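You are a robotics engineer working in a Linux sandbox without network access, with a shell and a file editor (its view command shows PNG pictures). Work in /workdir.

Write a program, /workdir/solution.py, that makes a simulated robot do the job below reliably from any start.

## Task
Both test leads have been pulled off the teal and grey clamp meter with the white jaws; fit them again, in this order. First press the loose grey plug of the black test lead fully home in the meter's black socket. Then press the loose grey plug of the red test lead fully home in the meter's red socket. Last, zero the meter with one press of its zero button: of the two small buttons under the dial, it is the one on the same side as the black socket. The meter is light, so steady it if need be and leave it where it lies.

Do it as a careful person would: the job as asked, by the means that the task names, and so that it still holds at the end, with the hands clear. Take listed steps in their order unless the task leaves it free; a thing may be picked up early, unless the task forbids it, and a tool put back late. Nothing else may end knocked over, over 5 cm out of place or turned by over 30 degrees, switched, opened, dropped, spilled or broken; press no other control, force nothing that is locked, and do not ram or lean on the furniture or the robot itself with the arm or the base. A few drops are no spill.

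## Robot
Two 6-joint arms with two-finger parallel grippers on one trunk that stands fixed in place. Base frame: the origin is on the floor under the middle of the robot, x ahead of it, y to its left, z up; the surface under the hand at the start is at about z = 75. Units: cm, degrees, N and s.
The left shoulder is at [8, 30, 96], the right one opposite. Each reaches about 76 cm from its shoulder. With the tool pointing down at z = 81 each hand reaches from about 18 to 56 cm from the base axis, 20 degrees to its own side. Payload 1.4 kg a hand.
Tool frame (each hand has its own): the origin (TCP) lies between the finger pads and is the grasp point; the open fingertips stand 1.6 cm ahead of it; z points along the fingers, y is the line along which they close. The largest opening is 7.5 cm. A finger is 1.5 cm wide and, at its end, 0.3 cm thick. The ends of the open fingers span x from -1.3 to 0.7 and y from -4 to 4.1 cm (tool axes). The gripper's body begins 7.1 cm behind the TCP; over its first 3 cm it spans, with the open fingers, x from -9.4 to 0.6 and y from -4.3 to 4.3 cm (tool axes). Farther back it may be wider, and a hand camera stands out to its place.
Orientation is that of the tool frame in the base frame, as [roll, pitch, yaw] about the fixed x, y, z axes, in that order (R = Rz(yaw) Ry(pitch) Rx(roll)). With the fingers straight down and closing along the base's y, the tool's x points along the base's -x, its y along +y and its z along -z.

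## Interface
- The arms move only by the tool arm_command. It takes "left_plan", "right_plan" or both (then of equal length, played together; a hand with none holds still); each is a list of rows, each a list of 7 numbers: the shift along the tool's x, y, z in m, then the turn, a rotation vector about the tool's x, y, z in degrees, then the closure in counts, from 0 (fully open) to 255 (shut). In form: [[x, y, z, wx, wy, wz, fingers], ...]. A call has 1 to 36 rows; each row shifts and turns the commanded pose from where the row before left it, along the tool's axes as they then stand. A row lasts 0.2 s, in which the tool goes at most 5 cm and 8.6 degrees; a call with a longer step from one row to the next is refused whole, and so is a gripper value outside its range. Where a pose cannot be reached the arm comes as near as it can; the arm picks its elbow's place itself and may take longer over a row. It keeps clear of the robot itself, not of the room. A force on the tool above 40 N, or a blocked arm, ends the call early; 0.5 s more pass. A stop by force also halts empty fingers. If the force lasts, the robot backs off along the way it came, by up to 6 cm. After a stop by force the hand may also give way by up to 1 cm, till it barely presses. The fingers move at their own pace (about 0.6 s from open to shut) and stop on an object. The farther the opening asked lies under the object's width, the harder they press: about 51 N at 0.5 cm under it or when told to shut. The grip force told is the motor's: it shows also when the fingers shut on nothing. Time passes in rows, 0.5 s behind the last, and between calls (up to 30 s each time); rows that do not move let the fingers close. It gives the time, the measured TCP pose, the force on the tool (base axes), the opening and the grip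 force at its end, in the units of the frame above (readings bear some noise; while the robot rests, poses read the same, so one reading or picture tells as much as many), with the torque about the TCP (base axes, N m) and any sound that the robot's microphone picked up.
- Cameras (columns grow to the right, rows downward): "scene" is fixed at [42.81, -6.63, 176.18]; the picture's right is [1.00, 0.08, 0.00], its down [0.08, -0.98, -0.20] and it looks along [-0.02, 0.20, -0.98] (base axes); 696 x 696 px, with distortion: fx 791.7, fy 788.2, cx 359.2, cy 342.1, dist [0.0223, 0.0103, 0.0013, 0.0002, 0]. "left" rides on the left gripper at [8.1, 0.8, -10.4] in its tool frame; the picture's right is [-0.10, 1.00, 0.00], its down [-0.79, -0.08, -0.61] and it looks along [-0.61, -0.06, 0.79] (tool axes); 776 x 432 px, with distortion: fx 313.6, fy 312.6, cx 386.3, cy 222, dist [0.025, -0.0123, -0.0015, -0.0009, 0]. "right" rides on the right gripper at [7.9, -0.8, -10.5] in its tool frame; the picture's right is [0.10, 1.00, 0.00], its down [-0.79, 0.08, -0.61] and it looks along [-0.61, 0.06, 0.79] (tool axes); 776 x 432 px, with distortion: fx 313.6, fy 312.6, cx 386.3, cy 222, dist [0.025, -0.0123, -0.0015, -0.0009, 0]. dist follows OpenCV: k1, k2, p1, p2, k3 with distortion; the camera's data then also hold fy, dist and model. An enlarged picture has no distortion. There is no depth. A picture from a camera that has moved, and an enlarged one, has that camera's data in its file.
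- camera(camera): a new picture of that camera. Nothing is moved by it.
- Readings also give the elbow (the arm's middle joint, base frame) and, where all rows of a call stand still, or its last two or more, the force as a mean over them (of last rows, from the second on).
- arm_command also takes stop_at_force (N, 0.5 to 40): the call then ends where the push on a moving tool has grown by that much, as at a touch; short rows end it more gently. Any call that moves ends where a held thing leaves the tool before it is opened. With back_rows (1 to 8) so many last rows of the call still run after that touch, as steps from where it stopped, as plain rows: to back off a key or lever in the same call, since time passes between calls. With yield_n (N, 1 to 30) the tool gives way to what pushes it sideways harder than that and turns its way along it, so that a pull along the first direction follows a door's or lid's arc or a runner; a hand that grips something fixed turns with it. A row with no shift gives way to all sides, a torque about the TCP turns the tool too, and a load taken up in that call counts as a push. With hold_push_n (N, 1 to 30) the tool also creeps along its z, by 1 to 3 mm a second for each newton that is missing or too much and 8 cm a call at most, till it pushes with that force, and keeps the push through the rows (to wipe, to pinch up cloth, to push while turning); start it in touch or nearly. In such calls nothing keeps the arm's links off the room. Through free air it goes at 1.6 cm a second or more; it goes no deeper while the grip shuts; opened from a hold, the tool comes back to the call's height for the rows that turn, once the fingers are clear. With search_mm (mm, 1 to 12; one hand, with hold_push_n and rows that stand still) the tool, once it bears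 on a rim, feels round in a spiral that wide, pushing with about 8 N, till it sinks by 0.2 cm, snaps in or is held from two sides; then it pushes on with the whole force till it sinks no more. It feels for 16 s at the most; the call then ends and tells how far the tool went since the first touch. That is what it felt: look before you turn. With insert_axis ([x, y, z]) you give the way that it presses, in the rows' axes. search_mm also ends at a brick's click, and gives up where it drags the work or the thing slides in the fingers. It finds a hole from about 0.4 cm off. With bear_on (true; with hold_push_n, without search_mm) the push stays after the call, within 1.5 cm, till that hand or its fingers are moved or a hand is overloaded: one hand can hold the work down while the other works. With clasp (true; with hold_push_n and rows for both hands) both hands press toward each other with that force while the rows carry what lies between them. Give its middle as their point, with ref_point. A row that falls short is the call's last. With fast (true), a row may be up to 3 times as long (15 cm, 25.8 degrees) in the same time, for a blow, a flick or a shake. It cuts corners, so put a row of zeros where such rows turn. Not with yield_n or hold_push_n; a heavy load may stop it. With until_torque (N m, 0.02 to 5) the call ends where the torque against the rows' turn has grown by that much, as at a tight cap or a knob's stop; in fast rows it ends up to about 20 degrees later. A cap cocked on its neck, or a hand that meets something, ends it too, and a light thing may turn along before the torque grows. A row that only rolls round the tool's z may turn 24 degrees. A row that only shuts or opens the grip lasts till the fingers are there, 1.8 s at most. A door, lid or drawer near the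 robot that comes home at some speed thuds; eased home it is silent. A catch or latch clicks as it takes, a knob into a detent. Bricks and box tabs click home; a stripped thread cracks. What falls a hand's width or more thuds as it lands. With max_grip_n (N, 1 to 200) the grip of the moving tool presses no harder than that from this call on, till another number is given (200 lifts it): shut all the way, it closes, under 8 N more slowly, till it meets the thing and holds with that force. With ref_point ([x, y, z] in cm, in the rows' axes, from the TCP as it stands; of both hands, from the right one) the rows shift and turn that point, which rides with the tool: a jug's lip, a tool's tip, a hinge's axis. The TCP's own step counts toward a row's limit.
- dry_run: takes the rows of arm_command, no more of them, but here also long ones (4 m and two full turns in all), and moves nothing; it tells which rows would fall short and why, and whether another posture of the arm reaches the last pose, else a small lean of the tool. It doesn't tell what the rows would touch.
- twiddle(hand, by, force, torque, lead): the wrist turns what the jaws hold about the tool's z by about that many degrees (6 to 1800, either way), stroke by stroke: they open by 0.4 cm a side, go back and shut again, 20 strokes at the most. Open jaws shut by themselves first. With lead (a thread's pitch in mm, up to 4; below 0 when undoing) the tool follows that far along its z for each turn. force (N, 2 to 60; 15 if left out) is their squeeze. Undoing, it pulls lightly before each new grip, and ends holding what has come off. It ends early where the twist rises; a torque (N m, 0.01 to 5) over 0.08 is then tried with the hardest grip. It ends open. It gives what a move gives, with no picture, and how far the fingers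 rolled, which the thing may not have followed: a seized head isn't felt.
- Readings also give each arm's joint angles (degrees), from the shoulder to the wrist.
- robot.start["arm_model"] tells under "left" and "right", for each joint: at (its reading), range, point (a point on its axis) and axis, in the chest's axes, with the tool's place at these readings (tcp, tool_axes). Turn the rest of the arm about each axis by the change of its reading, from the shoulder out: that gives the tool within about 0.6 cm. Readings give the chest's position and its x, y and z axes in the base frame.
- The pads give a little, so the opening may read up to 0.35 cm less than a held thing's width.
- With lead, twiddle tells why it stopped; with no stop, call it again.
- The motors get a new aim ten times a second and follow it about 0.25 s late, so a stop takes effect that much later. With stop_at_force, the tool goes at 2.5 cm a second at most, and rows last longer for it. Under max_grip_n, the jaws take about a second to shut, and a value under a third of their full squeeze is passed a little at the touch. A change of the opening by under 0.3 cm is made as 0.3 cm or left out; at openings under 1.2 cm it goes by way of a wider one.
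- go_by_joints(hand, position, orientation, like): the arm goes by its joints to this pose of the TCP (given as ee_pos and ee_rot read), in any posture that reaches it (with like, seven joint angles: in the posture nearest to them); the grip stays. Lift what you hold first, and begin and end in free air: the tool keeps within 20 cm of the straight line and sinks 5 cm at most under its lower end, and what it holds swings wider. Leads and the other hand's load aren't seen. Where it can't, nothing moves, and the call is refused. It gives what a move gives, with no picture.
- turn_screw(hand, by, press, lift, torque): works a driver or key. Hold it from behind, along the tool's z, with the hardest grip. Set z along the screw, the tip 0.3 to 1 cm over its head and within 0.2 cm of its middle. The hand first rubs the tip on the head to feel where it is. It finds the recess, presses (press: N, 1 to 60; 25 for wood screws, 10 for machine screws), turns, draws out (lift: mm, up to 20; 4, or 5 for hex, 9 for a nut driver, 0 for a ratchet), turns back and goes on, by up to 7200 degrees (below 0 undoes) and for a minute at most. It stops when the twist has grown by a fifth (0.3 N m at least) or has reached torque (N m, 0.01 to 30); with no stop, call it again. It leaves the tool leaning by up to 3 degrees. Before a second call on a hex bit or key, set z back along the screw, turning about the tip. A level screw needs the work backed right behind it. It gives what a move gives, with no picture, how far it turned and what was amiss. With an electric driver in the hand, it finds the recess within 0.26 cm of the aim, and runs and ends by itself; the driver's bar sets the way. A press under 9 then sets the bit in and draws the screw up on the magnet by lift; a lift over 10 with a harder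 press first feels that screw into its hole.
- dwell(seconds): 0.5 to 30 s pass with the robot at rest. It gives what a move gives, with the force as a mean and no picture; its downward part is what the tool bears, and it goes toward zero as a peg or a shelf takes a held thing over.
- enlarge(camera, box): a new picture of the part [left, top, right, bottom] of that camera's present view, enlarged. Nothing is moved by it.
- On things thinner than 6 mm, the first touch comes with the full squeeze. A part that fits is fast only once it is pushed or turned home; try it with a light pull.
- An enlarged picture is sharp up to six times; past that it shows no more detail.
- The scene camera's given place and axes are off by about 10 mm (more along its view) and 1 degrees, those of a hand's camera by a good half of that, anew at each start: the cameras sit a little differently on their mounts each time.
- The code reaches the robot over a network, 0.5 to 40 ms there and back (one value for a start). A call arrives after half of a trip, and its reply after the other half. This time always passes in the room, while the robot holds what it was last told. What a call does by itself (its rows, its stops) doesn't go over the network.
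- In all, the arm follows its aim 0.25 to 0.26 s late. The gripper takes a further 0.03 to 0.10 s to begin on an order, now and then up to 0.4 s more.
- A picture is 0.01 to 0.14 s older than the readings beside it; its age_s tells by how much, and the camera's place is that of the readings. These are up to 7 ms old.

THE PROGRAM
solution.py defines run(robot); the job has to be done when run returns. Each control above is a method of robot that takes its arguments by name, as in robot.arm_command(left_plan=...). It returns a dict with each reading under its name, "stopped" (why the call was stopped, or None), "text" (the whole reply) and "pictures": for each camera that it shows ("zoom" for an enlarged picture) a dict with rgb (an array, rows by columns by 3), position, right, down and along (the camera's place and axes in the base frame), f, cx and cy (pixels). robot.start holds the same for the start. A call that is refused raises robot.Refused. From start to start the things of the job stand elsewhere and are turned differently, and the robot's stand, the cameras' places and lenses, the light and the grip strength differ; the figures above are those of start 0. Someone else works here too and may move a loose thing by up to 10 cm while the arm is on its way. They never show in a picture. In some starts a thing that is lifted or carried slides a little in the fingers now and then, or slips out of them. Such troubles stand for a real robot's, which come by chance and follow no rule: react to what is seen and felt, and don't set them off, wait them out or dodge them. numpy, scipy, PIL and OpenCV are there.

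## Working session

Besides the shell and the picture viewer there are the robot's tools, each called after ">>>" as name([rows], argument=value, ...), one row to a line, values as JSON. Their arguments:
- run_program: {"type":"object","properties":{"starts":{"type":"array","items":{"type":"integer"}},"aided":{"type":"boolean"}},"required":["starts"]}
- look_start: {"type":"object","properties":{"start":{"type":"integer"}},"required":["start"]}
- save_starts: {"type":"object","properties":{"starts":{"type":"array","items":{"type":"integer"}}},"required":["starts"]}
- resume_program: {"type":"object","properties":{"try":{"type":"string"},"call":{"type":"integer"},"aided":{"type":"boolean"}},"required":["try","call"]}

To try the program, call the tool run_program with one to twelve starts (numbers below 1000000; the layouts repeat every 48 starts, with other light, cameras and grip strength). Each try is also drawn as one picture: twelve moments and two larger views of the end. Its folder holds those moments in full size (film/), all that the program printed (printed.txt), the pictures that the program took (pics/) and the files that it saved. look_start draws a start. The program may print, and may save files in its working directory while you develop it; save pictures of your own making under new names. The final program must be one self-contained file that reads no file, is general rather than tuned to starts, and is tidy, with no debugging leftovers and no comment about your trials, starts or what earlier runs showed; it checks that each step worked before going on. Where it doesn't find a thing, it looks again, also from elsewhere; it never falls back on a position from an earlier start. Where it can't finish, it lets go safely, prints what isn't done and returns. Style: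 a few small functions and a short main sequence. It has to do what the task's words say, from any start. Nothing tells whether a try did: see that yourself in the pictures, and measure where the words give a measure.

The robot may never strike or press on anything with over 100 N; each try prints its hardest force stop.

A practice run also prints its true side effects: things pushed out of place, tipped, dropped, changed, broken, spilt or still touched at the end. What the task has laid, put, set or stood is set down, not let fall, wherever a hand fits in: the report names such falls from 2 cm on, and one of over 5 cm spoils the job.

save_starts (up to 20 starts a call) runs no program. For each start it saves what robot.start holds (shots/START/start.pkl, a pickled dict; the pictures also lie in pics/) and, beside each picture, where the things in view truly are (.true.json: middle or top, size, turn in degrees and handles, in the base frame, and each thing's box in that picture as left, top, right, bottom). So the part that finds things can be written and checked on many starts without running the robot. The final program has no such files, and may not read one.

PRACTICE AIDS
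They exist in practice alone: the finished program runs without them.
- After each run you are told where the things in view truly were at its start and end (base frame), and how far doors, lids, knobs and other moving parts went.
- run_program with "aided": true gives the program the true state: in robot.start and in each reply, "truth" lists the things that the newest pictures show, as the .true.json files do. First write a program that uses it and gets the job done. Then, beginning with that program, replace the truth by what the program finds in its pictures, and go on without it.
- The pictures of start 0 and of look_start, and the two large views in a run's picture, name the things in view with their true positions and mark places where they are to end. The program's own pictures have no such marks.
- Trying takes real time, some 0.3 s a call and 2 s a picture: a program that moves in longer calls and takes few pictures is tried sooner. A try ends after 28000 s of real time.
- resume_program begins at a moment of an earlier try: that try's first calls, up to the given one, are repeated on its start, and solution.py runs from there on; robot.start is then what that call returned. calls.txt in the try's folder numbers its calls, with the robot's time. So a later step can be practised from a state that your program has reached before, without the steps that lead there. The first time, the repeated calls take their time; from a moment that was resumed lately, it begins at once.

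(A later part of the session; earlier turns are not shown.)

```bash
cd /workdir; sed -n 1,420p dev/p6_job.py
```

```text
# ---------------------------------------------------------------- looking and reaching

class Bench:
    """The cameras, the arms, and what is known, has been done, is being tried, and has failed;
    `meter` is the meter's pose for the scene camera, `meters` that for each arm, and `home` where it has to stay."""

    def __init__(self, robot):
        self.link = Link(robot)
        self.scene, self.arms = Camera(self.link, "scene"), {side: Arm(self.link, side) for side in SHOULDER}
        self.meter = self.home = self.spots = self.plug = self.lead = self.hindrance = self.detour = None
        self.meters, self.seated, self.zeroed, self.hauls, self.trying, self.failed = {}, {}, False, 0, {}, []

    def failures(self, what):
        return sum(name == what for name, _ in self.failed)

    def doubt(self, what, poses):
        """A cost on poses like those that have failed."""
        return sum(8 * ramp(degrees_between(poses, T), 45, 0) for name, T in self.failed if name == what)

    def seated_parts(self):
        return [apply(seat, part) for colour, seat in self.seated.items() for part in PLUGS[colour].values()]

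    def solids(self, meter):
        return meter_solids(meter) + [solid for colour, seat in self.seated.items() for solid in plug_solids(colour, meter @ seat)]

    def set_drift(self, arm, drift):
        """Most of a drift along the bench is the scene camera's error, so it also holds for an arm that has seen nothing yet."""
        arm.drift, other = np.clip(drift, -4, 4), self.arms[OTHER[arm.side]]
        self.meters[arm.side] = frame(self.meter[:3, 3] + arm.drift, arm.lean @ self.meter[:3, :3])
        if arm.drift[:2].any() and not other.drift.any():
            self.set_drift(other, arm.drift * [0.9, 0.7, 0])

    def sight_meter(self, arm):
        """Find the meter with the camera of a hand that hovers over it."""
        target = Target(arm, THE_METER, self.meters[arm.side], self.seated_parts())
        self.set_drift(arm, (target.pose - self.meter)[:3, 3])
        self.meters[arm.side], arm.lean = target.pose, turn(np.degrees(np.cross(self.meter[:3, 2], target.pose[:3, 2])))
        return target

    def park(self, arm):
        """Take an arm out of the way, by a detour if it would sweep the other one."""
        rest, other = tool((25, 45 * arm.outward, 94), 35 * arm.outward, 15), self.arms[OTHER[arm.side]]

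        def cost(via):
            path = np.vstack([route(arm.side, arm.aim, via), route(arm.side, via, rest)])
            gaps = apart(limb(arm.side, path, arm.gap), limb(other.side, other.pose, other.gap))
            return np.maximum(3.5 - gaps, 0).sum() + (0.2 * norm(via - arm.aim) + shortfall(leeway(arm.side, via), 5)) * (norm(via - arm.aim) > 0)

        for goal in min(shifted(arm.aim, block((0, -5), np.array([0, 10, 20]) * arm.outward, (0, 8, 16))), key=cost), rest:
            if norm((arm.aim - goal)[:3, 3]) > 3:
                arm.travel(goal)

    def make_room(self):
        """Where the arms block each other, part them by small shifts."""
        def room(move):
            arm, pose = move
            other = self.arms[OTHER[arm.side]]
            return apart(limb(arm.side, pose, arm.gap), limb(other.side, other.aim, other.gap)) + min(leeway(arm.side, pose), 5) / 3

        for _ in range(4):
            moves = [(arm, pose) for arm in self.arms.values() for pose in shifted(arm.aim, block((-4, 0, 4), (-4, 0, 4), (0.5, 4))) if pose[2, 3] > TABLE + 10]
            for arm, pose in sorted(moves, key=room, reverse=True)[:10]:
                if self.rehearse((arm, between(arm.aim, pose, np.array([0.5, 1])))):
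                    arm.play(steps(arm.aim, pose, 2.0))
                    break

    def use(self, side):
        self.park(self.arms[OTHER[side]])
        return self.arms[side]

    def rehearse(self, *moves):
        """Whether the robot can take its arms, one after the other, along these paths."""
        paths = {side: [arm.aim] for side, arm in self.arms.items()}
        for arm, path in moves:
            paths[arm.side] += list(path[np.linspace(0, len(path) - 1, min(len(path), 11)).astype(int)])
            paths[OTHER[arm.side]] += paths[OTHER[arm.side]][-1:] * min(len(path), 11)
        left, right = (arm.plan(paths[side][1:]) for side, arm in self.arms.items())
        return "short by" not in self.link.call("dry_run", **left, **right)["text"]

    def on_ray(self, pose, height):
        """The scene camera tells distances poorly, so a pose is moved along its ray to a known height."""
        eye = self.scene.told[:3, 3]
        return frame(eye + (pose[:3, 3] - eye) * (height - eye[2]) / (pose[2, 3] - eye[2]), pose[:3, :3])

    def find(self, thing, covers=()):
        """Search with the scene camera, then with the camera of each hand."""
        pose = self.scene.hunt(thing, (31, 55), (-24, 0, 24), 12, covers)
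        if pose is not None and thing is THE_METER:
            return self.on_ray(pose, thing.height)
        if pose is not None:
            on_meter = clearance(balls(self.on_ray(pose, TABLE + 1.5)[None, :3, 3]), meter_solids(self.meter)[:1]) < -0.3
            raised = underside(thing.name, pose) - TABLE - 3.1 * on_meter
            return pose if raised > 4 else self.on_ray(pose, pose[2, 3] - raised)
        for arm in self.arms.values():
            if pose is None:
                arm.travel(tool((30, 24 * arm.outward, 98), -45 * arm.outward, 5))
                pose = arm.hunt(thing, (24, 40, 56), np.array([-8, 8, 24]) * arm.outward, 8, covers)
                self.park(arm)
        return need(pose, f"the {thing.name} {'' if thing is THE_METER else 'plug '}is not to be seen")

    def survey(self):
        """With the hands clear, find the meter and see which plugs sit in it."""
        for arm in self.arms.values():
            if not arm.calibrated:
                arm.calibrate()
            self.park(arm)
        meter = None if self.meter is None else self.scene.recognise(THE_METER, self.meter, 4.5)
        self.meter = self.find(THE_METER) if meter is None else self.on_ray(meter, THE_METER.height)
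        for arm in self.arms.values():
            self.set_drift(arm, arm.drift)
        if "pop" in self.link.sounds and self.seated:
            for colour in [colour for colour in self.seated if not self.shows_seated(colour)] or list(self.seated)[-1:]:
                del self.seated[colour]
        self.link.sounds = ""

    def note_home(self):
        """Where the meter lies just before anything is touched is where it has to stay."""
        if self.home is None:
            meter = self.scene.recognise(THE_METER, self.meter, 11)
            self.home = self.meter if meter is None else self.on_ray(meter, THE_METER.height)

    def strayed(self):
        meter, home = self.meter, self.meter if self.home is None else self.home
        return meter is not None and bool(norm(apply(meter - home, 9.8 * X)[:2]) > 3.7 or degrees_between(level(meter), level(home)) > 22)

    def shows_seated(self, colour):
        seat = self.meter @ self.seated[colour]
        plug = self.scene.follow(THE_PLUG[colour], seat)
        return plug is not None and norm((self.on_ray(plug, seat[2, 3]) - seat)[:3, 3]) < 0.5

    def find_plug(self, colour):
        self.plug = plug = self.find(THE_PLUG[colour], [apply(self.meter, part) for part in (JAWS, *self.seated_parts())])
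        self.spots = bare_spots(self.scene.look(block((22, 62), (-32, 32), (TABLE,)), 0))
        lead = read_lead(self.scene.look(plug[None, :3, 3], 24), colour, plug, self.meter)
        self.lead = lead if lacking(colour, lead) > 3 + 10 * self.failures(colour + " draw") else drawn(colour, lead)
        self.look_ahead(colour)
        return plug, self.lead

    def look_ahead(self, colour):
        self.hindrance = hindrance(self, colour, self.lead)
        self.detour = detour_cost(self, colour, self.lead)


def check_hold(arm):
    """Make sure that the plug is still in the fingers, and see whether it has shifted there since it was taken."""
    need(arm.gap > 0.25, "the plug has left the fingers")
    model, guess, taken = plug_model(arm.colour, shaded=True), arm.pose @ arm.held, arm.pose @ arm.taken
    view = arm.look(apply(guess, THE_PLUG[arm.colour].corners), 1.0)
    pose, share, count = best_fit(view, model, [guess], REACHES[2:], slack=(0.08, 0.05, 0.08, 0.6, 0.8, 2), prior=taken)
    for least, slip, swing in (0.7, 0.4, 0), (0.5, 0.8, 18):
        if share < least or norm((pose - taken)[:3, 3]) > 0.25 and not swing:
            starts = [*pose @ frame(slip * np.array([X, -X, Z, -Z])), *pose @ frame(R=turn(np.unique(swing * np.array([Y, -Y, Z, -Z]), axis=0)))]
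            other = best_fit(view, model, starts, REACHES[1:], slack=(slip, 0.1, slip, 2, 4 + swing / 3, 5 + swing / 3), prior=taken)
            if other[1] > 0.6 and other[1] * other[2] > 1.15 * share * count:
                pose, share, count = other
                need(share > 0.8 or norm((pose - guess)[:3, 3]) < 1.3, "the plug has turned in the fingers")
                arm.taken = inv(arm.pose) @ pose
    need(share > 0.2, "the plug has turned in the fingers")
    if share > 0.5:
        arm.held = inv(arm.pose) @ pose


class Target:
    """A thing that one hand's camera keeps in sight; riders are parts that go with it and hide some of it."""

    def __init__(self, arm, thing, guess, riders=(), turns=()):
        self.arm, self.thing, self.pose, self.riders, self.keeps_twist = arm, thing, guess, riders, False
        pose = arm.recognise(thing, guess, 6, self.load(), riders, turns)
        if pose is None and thing is THE_METER:
            arm.travel(hover(arm.side, hover(arm.side, arm.aim, 3), 3))
            pose = arm.hunt(thing, guess[0, 3] + np.array([-6, 6]), guess[1, 3] + np.array([-6, 6]), 6, self.load(), riders)
        elif pose is None:
            arm.travel(arm.aim @ frame((-1, 0, -3)))
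            pose = arm.recognise(thing, guess, 6, (), riders, turns)
        if pose is None:
            arm.drift = arm.drift / 2
        self.update(pose)

    def load(self):
        return [apply(self.arm.pose @ self.arm.held, part) for part in PLUGS[self.arm.colour].values()] if self.arm.colour else []

    def update(self, pose):
        need(pose, f"the {'meter' if self.thing is THE_METER else 'plug'} is not where it was")
        self.pose = pose @ frame(R=spin(self.keeps_twist * bearing(pose[:3, :3].T @ self.pose[:3, 0]), Z))

    def follow(self):
        if self.arm.colour:
            check_hold(self.arm)
        self.update(self.arm.follow(self.thing, self.pose, self.load(), self.riders))


def close_in(target, place, way, stages):
    """Bring the tool along way toward place(), both in the target's frame, correcting by sight at each stage's distance to its tolerance;
    gives the spot that the fingertips are then to go to."""
    arm, lag = target.arm, None
    for distance, tolerance in stages:
        for attempt in range(10):
            goal, direction = target.pose @ frame(-distance * way) @ place(), target.pose[:3, :3] @ way
            miss = apply(goal, TIP) - apply(arm.pose, TIP)
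            ahead, aside, askew = miss @ direction, norm(np.cross(miss, direction)), degrees_between(goal, arm.pose)
            need(askew < 40, "the target has turned")
            need(leeway(arm.side, goal) > -4, "the target is out of reach")
            if lag is None or ahead + distance < 0.75 * stages[-1][0] - 0.2 or aside > 0.6 or askew > 4 + attempt / 2:
                arm.settle(shifted(goal, min(distance - 1.8, 0) * direction), direction)
                lag = (arm.aim - arm.pose)[:3, 3] @ direction
            elif ahead > 0.4 or aside > tolerance * (1 + attempt / 8):
                arm.nudge(miss - min(ahead, 0) * direction)
                need((arm.aim - arm.pose)[:3, 3] @ direction < lag + 1.8, "something is in the hand's way")
            else:
                break
            target.follow()
        else:
            raise Trouble("the hand does not come to its place")
    return apply(goal, TIP) + distance * direction


# ---------------------------------------------------------------- the steps of the job

def reach_for(bench, colour, plug, lead):
    """Bring a hand over the plug, choosing the grasp anew from what its camera shows."""
    sides = [choose_puller(bench, colour, plug, lead)] if lacking(colour, lead) > 0 else list(SHOULDER)
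    plugs, targets, arm = {side: shifted(plug, bench.arms[side].drift) for side in sides}, {}, None

    def effort(grasp):
        return grasp.cost + (degrees_between(plugs[grasp.side] @ grasp.tool, arm.pose) / 50 if arm is bench.arms[grasp.side] else 4)

    for _ in range(5):
        grasp = need(min(grasps(bench, colour, plugs, lead), key=effort, default=None), "no hand can take the plug")
        side, bench.trying = grasp.side, {colour + grasp.side: grasp.tool}
        if arm is bench.arms[side] and degrees_between(plugs[side] @ grasp.tool, arm.pose) < 25:
            return targets[side], grasp
        arm = bench.use(side)
        arm.opening = grasp.opening
        arm.travel(hover(side, plugs[side] @ grasp.tool))
        targets[side] = Target(arm, THE_PLUG[colour], plugs[side], turns=RESTING)
        seen = targets[side].pose
        if abs(seen[2, 3] - plug[2, 3]) > 2.5:
            plug = bench.on_ray(plug, seen[2, 3] - arm.drift[2])
        bench.set_drift(arm, (seen - plug)[:3, 3])
        bench.look_ahead(colour)
        plugs = {name: targets[name].pose if name in targets else frame(plug[:3, 3] + bench.arms[name].drift, seen[:3, :3]) for name in sides}
    raise Trouble("the plug looks different from every side")


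def take(target, grasp):
    """Close in on a plug and shut the fingers on it."""
    arm, by_barrel = target.arm, grasp.sequel == "seat"
    arm.opening, target.keeps_twist = grasp.opening, by_barrel
    arm.advance(close_in(target, lambda: grasp.tool, grasp.way, [(2.3, 0.15)]), 0 if by_barrel else 0.2)
    planned = inv(grasp.shut)
    seen = planned @ grasp.tool @ inv(arm.pose) @ target.pose
    arm.grip(0)
    for _ in range(2):
        if by_barrel and arm.gap > 1.08:
            arm.grip(arm.gap + 0.5)
            arm.grip(0)
    need(0.8 < arm.gap <= 1.08 if by_barrel else 0.3 < arm.gap < 1.6, "the fingers did not shut on the plug alone")
    pitch = spin(turn_of(seen[:3, :3] @ planned[:3, :3].T)[1], Y)
    arm.held = arm.taken = frame(planned[:3, 3] + (seen - planned)[:3, 3] * [1, 0, 1], pitch @ planned[:3, :3])
    arm.colour = target.thing.name


def hold_meter(bench, arm, hold):
    arm.opening, bench.trying["hold"] = 7.5, hold
    arm.travel(hover(arm.side, bench.meters[arm.side] @ hold, HOVER + 1))
    arm.advance(close_in(bench.sight_meter(arm), lambda: hold, -Z, [(3.2, 0.25)]), 0)
    arm.grip(0)
    need(arm.gap > 3, "the fingers did not shut on the meter")


def put_back(bench):
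    """Slide the meter back if the stiff leads have dragged it off."""
    bench.hauls += 1
    arm = bench.use(min(SHOULDER, key=lambda side: choose_haul(bench, side)[0]))
    cost, hold, goal = choose_haul(bench, arm.side)
    need(cost < HOPELESS, "no hand can take hold of the meter")
    hold_meter(bench, arm, hold)
    arm.play(steps(arm.aim, shifted(goal, arm.drift) @ inv(shifted(level(bench.meter), arm.drift)) @ arm.aim, 0.7, 2.5))
    arm.release()


def draw_lead(bench, arm, plug, lead):
    """Draw more of a pinned lead out from under the meter, if the other hand has room to steady the meter."""
    helper, drift = bench.arms[OTHER[arm.side]], (arm.aim @ arm.held - plug)[:3, 3]
    helper.opening = 7.5

    def clear(hold, wait, shift):
        wait, hold = shifted(wait, drift), bench.meter @ hold
        hold = shifted(hold, 2 * unit((wait - hold)[:3, 3]))
        return bench.rehearse((arm, wait[None]), (helper, route(helper.side, helper.aim, shifted(hold, HOVER * Z))),
                              (helper, hold[None]), (arm, between(wait, shift @ wait, np.linspace(0, 1, 5))))

    cost, hold, wait, shift = choose_pull(bench, arm.side, arm.colour, arm.held, plug, lead, clear)
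    if cost < HOPELESS:
        bench.trying[arm.colour + " draw"] = hold
        arm.play(steps(arm.aim, shifted(wait, drift), 1.0, 4))
        hold_meter(bench, helper, hold)
        arm.slide(shift[:3, 3], 0.7)
        arm.slide(-2 * unit(shift[:3, 3]))
        helper.release()
        bench.park(helper)
    else:
        arm.rise(3 * Z)
    bench.lead = drawn(arm.colour, lead)


def hand_over(bench, giver, lead, straight):
    """Hold the plug up by its tail, and take it by its barrel with the other hand; gives that hand and its heading for a straight lead."""
    taker = bench.arms[OTHER[giver.side]]
    taker.opening = 2.2

    def clear(plug, grasp):
        way_in = route(taker.side, taker.aim, plug @ stand_off(grasp))
        return apart(limb(taker.side, way_in, 2.2), limb(giver.side, plug @ inv(giver.held), 0.7)).min() > 4 and bench.rehearse(
            (giver, route(giver.side, giver.aim, plug @ inv(giver.held))), (taker, way_in), (taker, plug @ frame(np.outer((4, 0, -1), Z)) @ grasp))

    cost, plug, grasp = choose_meeting(bench, giver.side, giver.colour, giver.held, lead, straight, clear)
    need(cost < HOPELESS, "the hands cannot meet")
    bench.trying["meeting"] = plug
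    giver.travel(plug @ inv(giver.held), 3.0)
    check_hold(giver)
    plug = giver.pose @ giver.held
    taker.travel(plug @ stand_off(grasp), 2.5)
    target = Target(taker, THE_PLUG[giver.colour], plug, [apply(inv(giver.held), part) for part in finger_parts(giver.gap).values()])
    bench.set_drift(taker, giver.drift + (target.pose - plug)[:3, 3])
    take(target, Grasp(0, taker.side, 2.2, grasp, grasp, -Z, "seat"))
    giver.way, taker.way, straight = giver.pose[:3, 2], None, turned_with(straight, giver.pose, plug, grasp)
    giver.release()
    bench.park(giver)
    return taker, straight


def carry(bench, arm, lead, straight):
    """Bring the held plug over its socket, choosing its turn anew from what the camera shows, and a slight slant if that helps
    the arm to reach; gives the meter in sight and the seat."""
    meter, slants = None, np.array([0, -4, 4])
    for _ in range(5):
        check_hold(arm)
        costs = seat_costs(bench, arm.side, arm.colour, arm.held @ frame(R=spin(slants, Y)), lead, np.array([straight]))
        seats = SEATS[arm.colour] @ frame(R=spin(-slants, Y))[:, None]
        turning = degrees_between(meter.pose @ seats, arm.pose @ arm.held) if meter else 0
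        cost, seat = cheapest(costs + 0.9 * abs(slants)[:, None] + np.minimum(turning / 8, 12), seats)
        need(cost < min(HOPELESS, bench.detour + 30), "the socket is out of reach with this grasp")
        over = hover(arm.side, bench.meters[arm.side] @ seat @ inv(arm.held), 4.5)
        if meter and degrees_between(over, arm.pose) < 25 and norm((over - arm.pose)[:3, 3]) < 5.5:
            return meter, seat
        arm.travel(over, 3.0)
        meter = bench.sight_meter(arm)
        bench.look_ahead(arm.colour)
    raise Trouble("the meter does not stay in its place")


def push_in(meter, seat):
    """Line the plug up with its socket and push, a few times over. The camera tells poorly how near the plug is,
    so it is pushed if it shows in line with the socket; one that misses comes to rest on the face, which tells the camera's error."""
    arm, error = meter.arm, 0.09
    sight = unit((seat @ inv(arm.held) @ arm.mount @ arm.lens - seat)[:3, 3])

    def place():
        pose = shifted(seat, error * sight) @ inv(arm.held)
        need(clearance(hand(pose, 1), meter_solids(np.eye(4))) > -0.3, "the plug has turned so that the hand would touch the meter")
        return pose

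    for _ in range(3):
        arm.advance(close_in(meter, place, -Z, [(1.8, 0.4), (0.65, 0.12)]), 0.5)
        for force, tolerance in (17, 0.27), (22, 0.16), (26, 0.16):
            meter.follow()
            base = (inv(meter.pose) @ arm.pose @ arm.held)[:3, 3]
            if norm(np.cross(base - seat[:3, 3] - 0.12 * Z, sight)) > tolerance:
                break
            arm.press(arm.held[:3, 3], force)
        error = np.clip(base[2] / sight[2], -0.5, 0.5) if base[2] < 0.2 else 0.1 - error
        arm.slide(2 * Z, 0.5)


def insert(bench, meter, seat):
    """True once the held plug has snapped home."""
    arm = meter.arm
    try:
        need(arm.until("snap", lambda: push_in(meter, seat)), "it does not snap home")
    except Trouble as trouble:
        print(f"Lifting the plug again: {trouble}.")
        bench.failed.append((arm.colour + " seat", seat))
        arm.rise(HOVER * Z)
        return False
    bench.seated[arm.colour] = level(seat)
    arm.release()
    return True


def fit_plug(bench, colour):
    plug, lead = bench.find_plug(colour)
    target, grasp = reach_for(bench, colour, plug, lead)
    bench.note_home()
    take(target, grasp)
    arm, lift = target.arm, first_lift(target.pose, lead)
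    straight = heading_of(arm.pose) + lead.ease
    arm.rise(lift)
    check_hold(arm)
    if lacking(colour, lead) > 0:
        draw_lead(bench, arm, frame(plug[:3, 3] + lift, (arm.pose @ arm.held)[:3, :3]), lead)
    else:
        arm.rise(1.4 * lift + inland(bench, plug[:3, 3] + 2.4 * lift) * X)
    need(grasp.sequel != "lay down", "the plug has to be put down and taken anew")
    if grasp.sequel == "hand over":
        arm, straight = hand_over(bench, arm, lead, straight)
    start = arm.aim
    need(any(insert(bench, *carry(bench, arm, lead, straight)) for _ in range(2)), "the plug is not in yet")
    arm.withdraw(start)


def zero_meter(bench):
    arm, meter = bench.use(min(SHOULDER, key=lambda side: choose_press(bench, side)[0])), None
    arm.opening = 0
    for _ in range(3):
        cost, press = choose_press(bench, arm.side)
        need(cost < HOPELESS, "the zero button is out of reach")
        bench.trying["press"] = press
```

```bash
cd /workdir; sed -n 420,490p dev/p6_job.py; cat dev/p4_arm.py; cat dev/hook.py
```

```text
        bench.trying["press"] = press
        if meter is None or degrees_between(meter.pose @ press, arm.pose) > 20:
            arm.travel(hover(arm.side, bench.meters[arm.side] @ press))
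            meter = bench.sight_meter(arm)
    dip = levers(arm.side, meter.pose @ press, TIP)[1] @ meter.pose[:3, :3]
    start = shifted(press, 0.9 * (dip / dip[2] - Z))
    bench.zeroed = arm.until("click", lambda: (close_in(meter, lambda: start, -Z, [(3.5, 0.5), (1.15, 0.2)]), arm.tap()))
    arm.flinch()
    need(bench.zeroed, "the zero button does not click")


def lay_down(bench, arm):
    """Stand the held plug on the bench, lowering it until it is borne."""
    rest, height = choose_rest(bench, arm), min(7, bench.lead.free / 3)
    bench.failed.append((arm.colour + " rest", rest))
    arm.rise(max(0.5, rest[2, 3] + height - arm.pose[2, 3]) * Z)
    arm.travel(shifted(rest, height * Z), 3.0)
    arm.settle(rest, -Z)
    for _ in range(8):
        height = arm.pose[2, 3]
        arm.nudge(-0.6 * Z)
        if height - arm.pose[2, 3] < 0.25:
            return


def let_go(bench):
    """Leave both hands empty and clear of the work."""
    for arm in sorted(bench.arms.values(), key=lambda arm: arm.colour is not None):
        for step in (lambda: arm.colour and arm.gap > 0.25 and lay_down(bench, arm), arm.release, lambda: arm.opening < 7.5 and arm.grip(7.5), lambda: bench.park(arm)):
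            for _ in range(3):
                try:
                    if "other arm" in arm.reply["text"]:
                        bench.make_room()
                    step()
                    break
                except Trouble as trouble:
                    print(f"While letting go, {trouble}.")


def still_to_do(bench):
    """What is left to do, in order: each step's name and its function."""
    steps_left = [("slide the meter back", put_back)] * bench.strayed()
    steps_left += [(f"fit the {colour} plug", partial(fit_plug, colour=colour)) for colour in PLUGS if colour not in bench.seated]
    return steps_left + [("zero the meter", zero_meter)] * (not bench.zeroed)


def run(robot):
    bench = Bench(robot)
    for _ in range(30):
        try:
            bench.survey()
            todo = [step for _, step in still_to_do(bench) if step is not put_back or bench.hauls < 5]
            if not todo:
                break
            todo[0](bench)
        except Trouble as trouble:
            print(f"Starting this step again: {trouble}.")
            bench.failed += bench.trying.items()
        bench.trying = {}
        let_go(bench)
    if still_to_do(bench):
        print("Not done: " + ", ".join(name for name, _ in still_to_do(bench)) + ".")


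# ---------------------------------------------------------------- the arms

SHOULDER = {"left": np.array([6.0, 30, 96]), "right": np.array([6.0, -30, 96])}
OTHER = {"left": "right", "right": "left"}
LINKS, HAND, WRIST_BEND = np.array([26.39, 25.22, 7.39]), np.array([4.4, 0, 16.72]), 13.78
LIMITS = np.array([[-120, -80, 0, -84, -80, -113], [120, 100, 150, 84, 80, 113]])
PLAY = np.array([0.7, 1.6, 1.2, 1.6, 1.4, 1.2])
STIFFNESS = np.array([1.4, 1.35, 1.35, 0.135, 0.135, 0.1])
DOWN = np.diag([-1.0, 1, -1])
TIP, LENS = np.array([0.69, 0, 1.45]), np.array([8, 0, -10.4])
HOVER = 6.0
TRUNK = [(np.eye(4), (-50, -60, 0), (18, 60, 86.2), 0)] + [(frame(place), -96 * Z, 0 * Z, 8) for place in SHOULDER.values()]


def tool(origin, heading, tilt=0.0, roll=0.0):
    """A pose with the fingers down, leaning by tilt toward heading, that is, away from the hand's camera."""
    return frame(origin, spin(heading, Z) @ spin(tilt, -Y) @ spin(roll, X) @ DOWN)


def heading_of(T):
    return bearing(np.cross(T[..., :3, 1], Z))


def joints_of(side, T):
    """Swing, shoulder, elbow, and the wrist's pitch, yaw and roll for a tool pose; the elbow is 0 if out of reach."""
    upper, fore, short = LINKS
    wrist = apply(T, -HAND) - SHOULDER[side]
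    R = spin(bearing(wrist), -Z) @ T[..., :3, :3]
    pitch, yaw = np.arctan2(R[..., 0, 2], R[..., 2, 2]) % (2 * np.pi), np.arcsin(np.clip(R[..., 1, 2], -1, 1))
    out, up = norm(wrist[..., :2], axis=-1) - 2 - short * np.sin(pitch), wrist[..., 2] - short * np.cos(pitch)
    elbow = np.arccos(np.clip((out ** 2 + up ** 2 - upper ** 2 - fore ** 2) / (2 * upper * fore), -1, 1))
    shoulder = np.arctan2(out, up) - np.arctan2(fore * np.sin(elbow), upper + fore * np.cos(elbow))
    bend, roll = pitch - shoulder - elbow - np.radians(WRIST_BEND), np.arctan2(R[..., 1, 0], R[..., 1, 1])
    return np.stack([bearing(wrist), *np.degrees([shoulder, elbow, bend, yaw, roll])], -1)


def skeleton(side, joints):
    """The elbow and the two joints of the wrist."""
    slopes = np.cumsum(joints[..., 1:4] + WRIST_BEND * Z, -1)
    return apply(frame(SHOULDER[side], spin(joints[..., 0], Z)), np.cumsum(spin(slopes, Y) @ Z * LINKS[:, None], -2) + 2 * X)


def pose_at(side, joints):
    R = spin(joints[..., 0], Z) @ spin(joints[..., 1:4].sum(-1) + WRIST_BEND, Y) @ spin(joints[..., 4], -X) @ spin(joints[..., 5], Z)
    return frame(skeleton(side, joints)[..., 2, :] + R @ HAND, R)


def levers(side, T, point):
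    """How a point of the tool moves for a degree of each joint."""
    joints = joints_of(side, T)
    return 10 * (apply(pose_at(side, joints + 0.1 * np.eye(6)), point) - apply(pose_at(side, joints), point))


def trunk_room(T):
    return clearance(balls(apply(T, [(7.8, 0, -11), (-3.9, 0, -6.4), (-1.6, 0, -1.1)]), (1.5, 5.2, 2.6)), TRUNK)


def leeway(side, T):
    """Degrees to the nearest joint limit, or their like to full stretch and to the trunk; the camera meets the forearm before the wrist's own limit."""
    q = joints_of(side, T)
    stretch = 195 * (0.992 - np.cos(np.radians(q[..., 2] / 2)))
    return np.min([np.minimum(q - LIMITS[0], LIMITS[1] - q).min(-1), stretch, 72 + abs(q[..., 5]) / 4 - q[..., 3], 3 * trunk_room(T) - 3], 0)


def roomy_shift(side, T, shift):
    """This shift of the tool, with as much of a shift aside as the joints ask."""
    asides = block((-1, -0.5, 0, 0.5, 1), (-1, -0.5, 0, 0.5, 1), (0,)) * 0.7 * norm(shift)
    return shift + asides[(leeway(side, shifted(T, shift + asides)).clip(max=8) - norm(asides, axis=1)).argmax()]


def hover(side, T, height=HOVER):
    """Above a tool pose, and back from it as it leans, so that the camera has the place in sight; where there is no room for that, it leans less."""
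    overs = np.array([shifted(over, roomy_shift(side, over, height * Z - 4 * over[:3, 2] * [1, 1, 0])) for over in T @ frame(R=spin(np.array([0, 10, 20]), Y))])
    x, _, z = (apply(inv(overs), T[:3, 3]) - LENS).T
    return overs[(leeway(side, overs).clip(max=8) + 70 * (-x / z).clip(max=0.29) - (0, 2, 4)).argmax()]


def between(A, B, share):
    step = turn_of(A[:3, :3].T @ B[:3, :3])
    return frame(A[:3, 3] + np.multiply.outer(share, B[:3, 3] - A[:3, 3]), A[:3, :3] @ spin(share, step))


def steps(A, B, length, rotation=6.0):
    count = max(norm(B[:3, 3] - A[:3, 3]) / length, degrees_between(A, B) / rotation, 1e-6)
    return list(between(A, B, np.linspace(0, 1, int(np.ceil(count)) + 1)[1:]))


def paced(path, length, rotation):
    """Poses along a path, evenly spaced by at most length and rotation, with a gentle start and end."""
    sizes = np.maximum(norm(np.diff(path[:, :3, 3], axis=0), axis=1) / length, degrees_between(path[1:], path[:-1]) / rotation) + 1e-6
    ends = np.cumsum([0, *sizes])
    paces = np.cumsum([0.4] + [1] * int(ends[-1]) + [0.5, 0.2])
    places = np.interp(paces * ends[-1] / paces[-1], ends, np.arange(len(ends))).clip(0, len(sizes) - 1e-9)
    return [between(path[int(place)], path[int(place) + 1], place % 1) for place in places]


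def route(side, A, B):
    """The way from one pose to another by the joints, clear of the trunk and never lower than the straight way."""
    start, end = joints_of(side, np.array([A, B]))
    shares = np.linspace(0, 1, int(abs(end - start).max() / 2) + 3)[1:-1]
    path = pose_at(side, start + shares[:, None] * (end - start))
    path[:, 2, 3] = np.maximum(path[:, 2, 3], A[2, 3] + shares * (B[2, 3] - A[2, 3]))
    path[:, 0, 3] += np.maximum(0, min(2.5, trunk_room(A), trunk_room(B)) - trunk_room(path))
    return np.array([A, *path, B])


class Arm(Camera):
    """One arm with its camera: `aim` is the commanded pose, `pose` the one that is read, `held` that of a plug in the fingers,
    and `drift` and `lean` how things lie for this arm, compared with what the scene camera shows."""

    def __init__(self, link, side):
        super().__init__(link, side)
        self.side, self.outward, self.opening = side, np.sign(SHOULDER[side][1]), 7.5
        self.mount, self.calibrated, self.senses, self.drift, self.lean = np.eye(4), False, np.ones(6), np.zeros(3), np.eye(3)
        self.way = self.colour = self.held = self.taken = self.awaited = None
        self.aim = self.tool_pose(link.start)
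        self.lens = inv(self.aim) @ self.told
        self.read(link.start)

    def tool_pose(self, reply):
        return frame(reply[self.side + "_ee_pos"], Rotation.from_euler("xyz", reply[self.side + "_ee_rot"], degrees=True).as_matrix())

    def read(self, reply):
        self.reply, self.pose, self.gap = reply, self.tool_pose(reply), reply[self.side + "_finger_gap"]
        self.told, self.fix = self.pose @ self.lens, self.pose @ self.mount @ inv(self.pose)
        self.hidden = [apply(self.pose, part) for part in finger_parts(self.gap).values()]

    def plan(self, poses):
        path, closure = np.array([self.aim, *poses]), int(np.clip(round(255 * (1 - self.opening / 7.5)), 0, 255))
        return {self.side + "_plan": [[*map(float, step[:3, 3] / 100), *map(float, turn_of(step[:3, :3])), closure] for step in inv(path[:-1]) @ path[1:]]}

    def play(self, poses, **options):
        """Run through poses, one row each."""
        if self.awaited:
            need(self.awaited not in self.link.sounds, "the awaited sound has come")
            need("pop" not in self.link.sounds, "a plug has come out")
        for first in range(0, len(poses), 36):
            self.read(self.link.call("arm_command", **self.plan(poses[first:first + 36]), **options))
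            stopped, short = self.reply["stopped"], "short by" in self.reply["text"]
            self.aim = self.pose if stopped or short else poses[first:first + 36][-1]
            need(not stopped, f"the {self.side} arm has {stopped}")
            need(not short or norm((poses[-1] - self.pose)[:3, 3]) < 4 and degrees_between(poses[-1], self.pose) < 12, "a pose is out of reach")

    def until(self, sound, action):
        """Do something, but move no more once the sound is heard; tells whether it was."""
        self.awaited, self.link.sounds = sound, self.link.sounds.replace(sound, "")
        try:
            action()
        except Trouble:
            if sound not in self.link.sounds:
                raise
        finally:
            self.awaited = None
        return sound in self.link.sounds

    def slide(self, shift, length=1.5):
        self.play(steps(self.aim, shifted(self.aim, shift), length))

    def travel(self, goal, length=4.0):
        self.play(paced(route(self.side, self.aim, goal), length, 2 * length))
        if norm(self.aim[:3, 3] - self.pose[:3, 3]) > 3.5 or degrees_between(self.aim, self.pose) > 9:
            self.aim = self.pose

    def rise(self, shift):
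        """Go up by a shift, and by as much more as the hand has been bearing down."""
        self.slide(roomy_shift(self.side, self.aim, shift) + max(0, self.pose[2, 3] - self.aim[2, 3] - 0.5) * Z)

    def settle(self, goal, way):
        """Come to rest at goal with every joint's friction taken up as for going on along way."""
        aim = self.aim @ inv(self.pose) @ goal
        joints, further = joints_of(self.side, np.array([aim, shifted(aim, way)]))
        rates = further - joints + [0.15, 0.06, 0.15, -0.06, 0, 0.5]
        self.way, self.senses = way, np.sign(rates - 0.3 * np.sign(rates[0]) * np.eye(6)[4])
        before = pose_at(self.side, joints - self.senses * PLAY)
        above = shifted(before, min(0, (self.aim - before)[:3, 3] @ way + 1) * way)
        self.play(steps(self.aim, above, 1.5) + steps(above, before, 1.5) + [before, *between(before, aim, np.array([0.4, 0.7, 0.9, 1, 1]))])

    def nudge(self, shift, length=0.5):
        """Shift the fingertips after settling, without turning any joint back."""
        joints = joints_of(self.side, self.aim)
        trials = pose_at(self.side, joints + np.diag(self.senses))
        effects = np.hstack([apply(trials, TIP) - apply(self.aim, TIP), 0.035 * turn_of(trials[:, :3, :3] @ self.aim[:3, :3].T)])
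        goal = pose_at(self.side, joints + self.senses * nnls(effects.T, np.append(shift, np.zeros(3)))[0])
        self.play(steps(self.aim, goal, length) + [goal])

    def grip(self, opening):
        self.opening = opening
        self.play([self.aim] * 3)

    def release(self):
        """Open a little, and back off the way the hand came."""
        self.colour = self.held = None
        if self.opening == 0 and self.gap > 0.2:
            self.grip(min(7.5, 1.2 * self.gap + 0.6))
        if self.way is not None:
            way, self.way, start = self.way, None, self.pose
            self.slide(-(HOVER - 1) * way, 1.0)
            for _ in range(2):
                gone = (start - self.pose)[:3, 3] @ way
                if gone < HOVER - 1:
                    self.rise((gone - HOVER) * way)

    def withdraw(self, pose):
        """Open wide and go back over an earlier pose, which sheds a lead that has wound round a finger since."""
        self.grip(7.5)
        self.travel(shifted(pose, roomy_shift(self.side, pose, 3 * Z)))

    def press(self, point, force):
        """Bear straight down with a point of the tool, winding each joint up by as much as it gives under that force; then ease off."""
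        aim, joints = joints_of(self.side, np.array([self.aim, self.pose]))
        wound = joints - force * levers(self.side, self.pose, point)[:, 2] / np.radians(100) / STIFFNESS
        self.play(list(pose_at(self.side, np.vstack([np.linspace(aim, wound, 20)[1:], [wound] * 3, np.linspace(wound, joints, 12)[1:]]))))

    def advance(self, spot, beyond):
        """Bring the fingertips on to a spot, aiming somewhat beyond it."""
        for _ in range(2):
            miss = spot - apply(self.pose, TIP)
            if miss @ self.way > 0.2:
                self.nudge(miss + beyond * self.way, 0.3)

    def tap(self):
        """Lower the fingertips in tiny steps by the shoulder alone, so that they neither skid nor bounce."""
        for _ in range(46):
            self.play([self.dipped(self.aim, 0.1)])

    def flinch(self):
        """Snatch the fingertips up by the shoulder alone, so that they do not scrape."""
        self.play(steps(self.aim, self.dipped(self.pose, -7), 14, 25), fast=True)

    def dipped(self, pose, degrees):
        return pose_at(self.side, joints_of(self.side, pose) + degrees * np.eye(6)[1])

    def calibrate(self):
        """Find how the camera sits on its mount from the fingertips it shows, over a few backgrounds if need be."""
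        self.opening, fits = 2.6, []
        for x, y, heading in ((33, 20, -30), (30, 12, -50), (38, 10, -30), (28, 26, 0)):
            if all(share < 0.85 for share, _ in fits):
                self.travel(tool((x, y * self.outward, 91), heading * self.outward, 5))
                self.fix, self.hidden = np.eye(4), []
                view = self.look(apply(self.pose, block((-1, 0.7), (-1.3, 1.3), (-0.5, 1.45))), 1.8)
                starts = self.pose @ frame(np.array([0 * X, 0.8 * X, -0.8 * X, 0.6 * Y, -0.6 * Y]))
                pose, share, _ = best_fit(view, finger_model(self.gap), starts, (1.0, 0.8, 0.5, 0.3, 0.2, 0.1, 0.05),
                                          slack=(1, 1, 1, 0.3, 0.3, 0.3), prior=self.pose)
                fits.append((share, inv(pose) @ self.pose))
        self.mount, self.calibrated = max(fits, key=lambda pair: pair[0])[1], True


# ================= development hook
import pickle as _pickle, time as _time, traceback as _tb
np.set_printoptions(precision=2, suppress=True, linewidth=200)
_LOG=[]; _TXT=[]; _S={'t':0,'n':0,'view':None}; _LIMIT=globals().get('_LIMIT',620)
class _Late(Exception): pass
def _say(*a): _TXT.append(f"{_S['n']:3d} {_S['t']:5.1f} "+' '.join(str(x) for x in a))
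def print(*a): _say('PRINT',*a)
def _pp(T): return f"{T[:3,3]} z{T[:3,2]} h{bearing(T[:3,0]):.0f}"
def _tl(T): return f"h{heading_of(T):.0f} t{np.degrees(np.arcsin(-T[2,0])):.0f} r{np.degrees(np.arcsin(T[2,1])):.0f}"
class _Robot:
    def __init__(s,r): s.r=r; s.start=r.start; s.Refused=r.Refused
    def __getattr__(s,name):
        def call(**k):
            if _S['t']>_LIMIT: raise _Late()
            rep=getattr(s.r,name)(**k); _S['n']+=1; _S['t']=rep.get('time_s',_S['t']); _S['reply']=rep
            if rep.get('stopped'): _say('STOPPED',rep['stopped'])
            if rep.get('heard'): _say('HEARD',rep['heard'])
            if name=='arm_command':
                odd=[l for l in rep['text'].split('\n') if l.strip() and 'joints allow' not in l and 'stops so far' not in l and not l.startswith(('left_','right_','time_s','chest','heard','It is shown','pictures'))]
                if odd: _say('  text',' / '.join(odd)[:260])
            return rep
        return call
def _wrap(owner,name,after,before=None):
    f=owner[name] if isinstance(owner,dict) else getattr(owner,name)
    def g(*a,**k):
        if before: before(*a,**k)
        r=f(*a,**k)
        if after: after(r,*a,**k)
        return r
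    if isinstance(owner,dict): owner[name]=g
    else: setattr(owner,name,g)
def _look(v,cam,*a):
    p=dict(_S['reply']['pictures']['zoom']); p['rgb']=cv2.imencode('.jpg',p['rgb'],[1,93])[1]
    v.log=dict(tag='view',riders=v.riders,n=_S['n'],cam=cam.name,pic=p,cast=cam.cast,fix=cam.fix,hidden=v.hidden,pose=getattr(cam,'pose',None),gap=getattr(cam,'gap',None),fits=[]); _LOG.append(v.log)
def _kind(model):
    return 'meter' if model is meter_model else next((c for c in PLUGS if any(cell.cell_contents is PLUGS[c] for cell in model.__closure__)),'finger')
def _best(r,view,model,guesses,*a,**k):
    view.log['hidden']=view.hidden; view.log['fits'].append((_kind(model),r[0],float(r[1]),float(r[2]),guesses[0]))
    _say(' fit',view.log['cam'],_kind(model),_pp(r[0]),f'{r[1]:.2f} {r[2]:.0f} moved',r[0][:3,3]-guesses[0][:3,3],f'{degrees_between(r[0],guesses[0]):.0f}')
def _play(r,arm,poses,**k):
    _say('  move',arm.side[0],len(poses),arm.pose[:3,3],_tl(arm.pose),'lag',arm.aim[:3,3]-arm.pose[:3,3],'F',np.array(arm.reply[arm.side+'_force']),'gap',arm.gap,f'lee{leeway(arm.side,arm.aim):.0f}')
    _LOG.append(dict(tag='move',n=_S['n'],side=arm.side,aim=arm.aim,pose=arm.pose))
_G=globals()
_wrap(Camera,'look',_look); _wrap(_G,'best_fit',_best); _wrap(Arm,'play',_play)
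_wrap(Arm,'calibrate',lambda r,arm:_say('MOUNT',arm.side,arm.mount[:3,3]))
_wrap(Arm,'press',lambda r,arm,p,f:_say('PRESS',f))
_wrap(Arm,'tap',None,lambda *a:_say('TAP')); _wrap(Bench,'make_room',None,lambda *a:_say('ROOM'))
_wrap(Target,'follow',lambda r,t:t.arm.colour and t.thing is THE_METER and _say('  base',(inv(t.pose)@t.arm.pose@t.arm.held)[:3,3]-SOCKETS[t.arm.colour]))
_wrap(Arm,'nudge',None,lambda arm,shift,*a:_say(' nudge',shift))
_wrap(Arm,'settle',None,lambda arm,goal,way:_say(' settle',apply(goal,TIP)-apply(arm.pose,TIP),f'{degrees_between(goal,arm.pose):.1f}'))
_wrap(Bench,'rehearse',lambda r,*a:_say('REHEARSE',r,_S['reply']['text'][:170]))
_wrap(Bench,'survey',lambda r,b:_say('SURVEY',_pp(b.meter),list(b.seated),b.zeroed))
_wrap(Bench,'find_plug',lambda r,b,c:_say('PLUG',c,_pp(r[0]),'anchor',r[1].anchor[:2],f'free {r[1].free:.0f} ease {r[1].ease:.0f} lacks {lacking(c,r[1]):.0f} spots {len(b.spots)}'+' CROSSED'*bool(r[1].crossed)))
_wrap(_G,'reach_for',lambda r,*a:_say('GRASP',r[1].side,r[1].sequel,_pp(r[0].pose),f'cost {r[1].cost:.1f} flip {int(r[1].tool[0,0]>0)}',_tl(r[0].pose@r[1].tool),f'right {degrees_between(r[1].tool,r[1].shut):.0f}'))
_wrap(_G,'take',lambda r,t,*a:_say('TAKEN',t.arm.gap))
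_wrap(_G,'carry',lambda r,*a:_say('CARRY yaw',round(bearing(r[1][:3,0])),f'sl{angle(r[1][:3,2],Z):.0f}',_tl(r[0].arm.pose)))
def _ins(r,bench,meter,seat): _say('INSERT',r)
_wrap(_G,'insert',_ins)
for _n in ('draw_lead','hand_over','lay_down','zero_meter','put_back'): _wrap(_G,_n,lambda r,*a,_n=_n:_say('DONE',_n),lambda *a,_n=_n:_say('BEGIN',_n))
_run=run
def run(robot):
    if robot.start['time_s']>0:
        for sd,y in (('left',30),('right',-30)): rep=robot.go_by_joints(hand=sd,position=[39.8,y,88.5],orientation=[180,0,180])
        pics={c:robot.camera(camera=c)['pictures'][c] for c in ('scene','left','right')}
        robot=_Robot(robot); robot.start=dict(rep,pictures=pics); robot.r.Refused
        try: _run(robot); _say('END')
        except _Late: _say('LATE')
        except Exception: _say('CRASH',_tb.format_exc())
        _pickle.dump(_LOG,open('log.pkl','wb')); open('log.txt','w').write('\n'.join(_TXT)+'\n'); return
    try: _run(_Robot(robot)); _say('END')
    except _Late: _say('LATE')
    except Exception: _say('CRASH',_tb.format_exc())
    finally:
        _pickle.dump(_LOG,open('log.pkl','wb')); open('log.txt','w').write('\n'.join(_TXT)+'\n')
```

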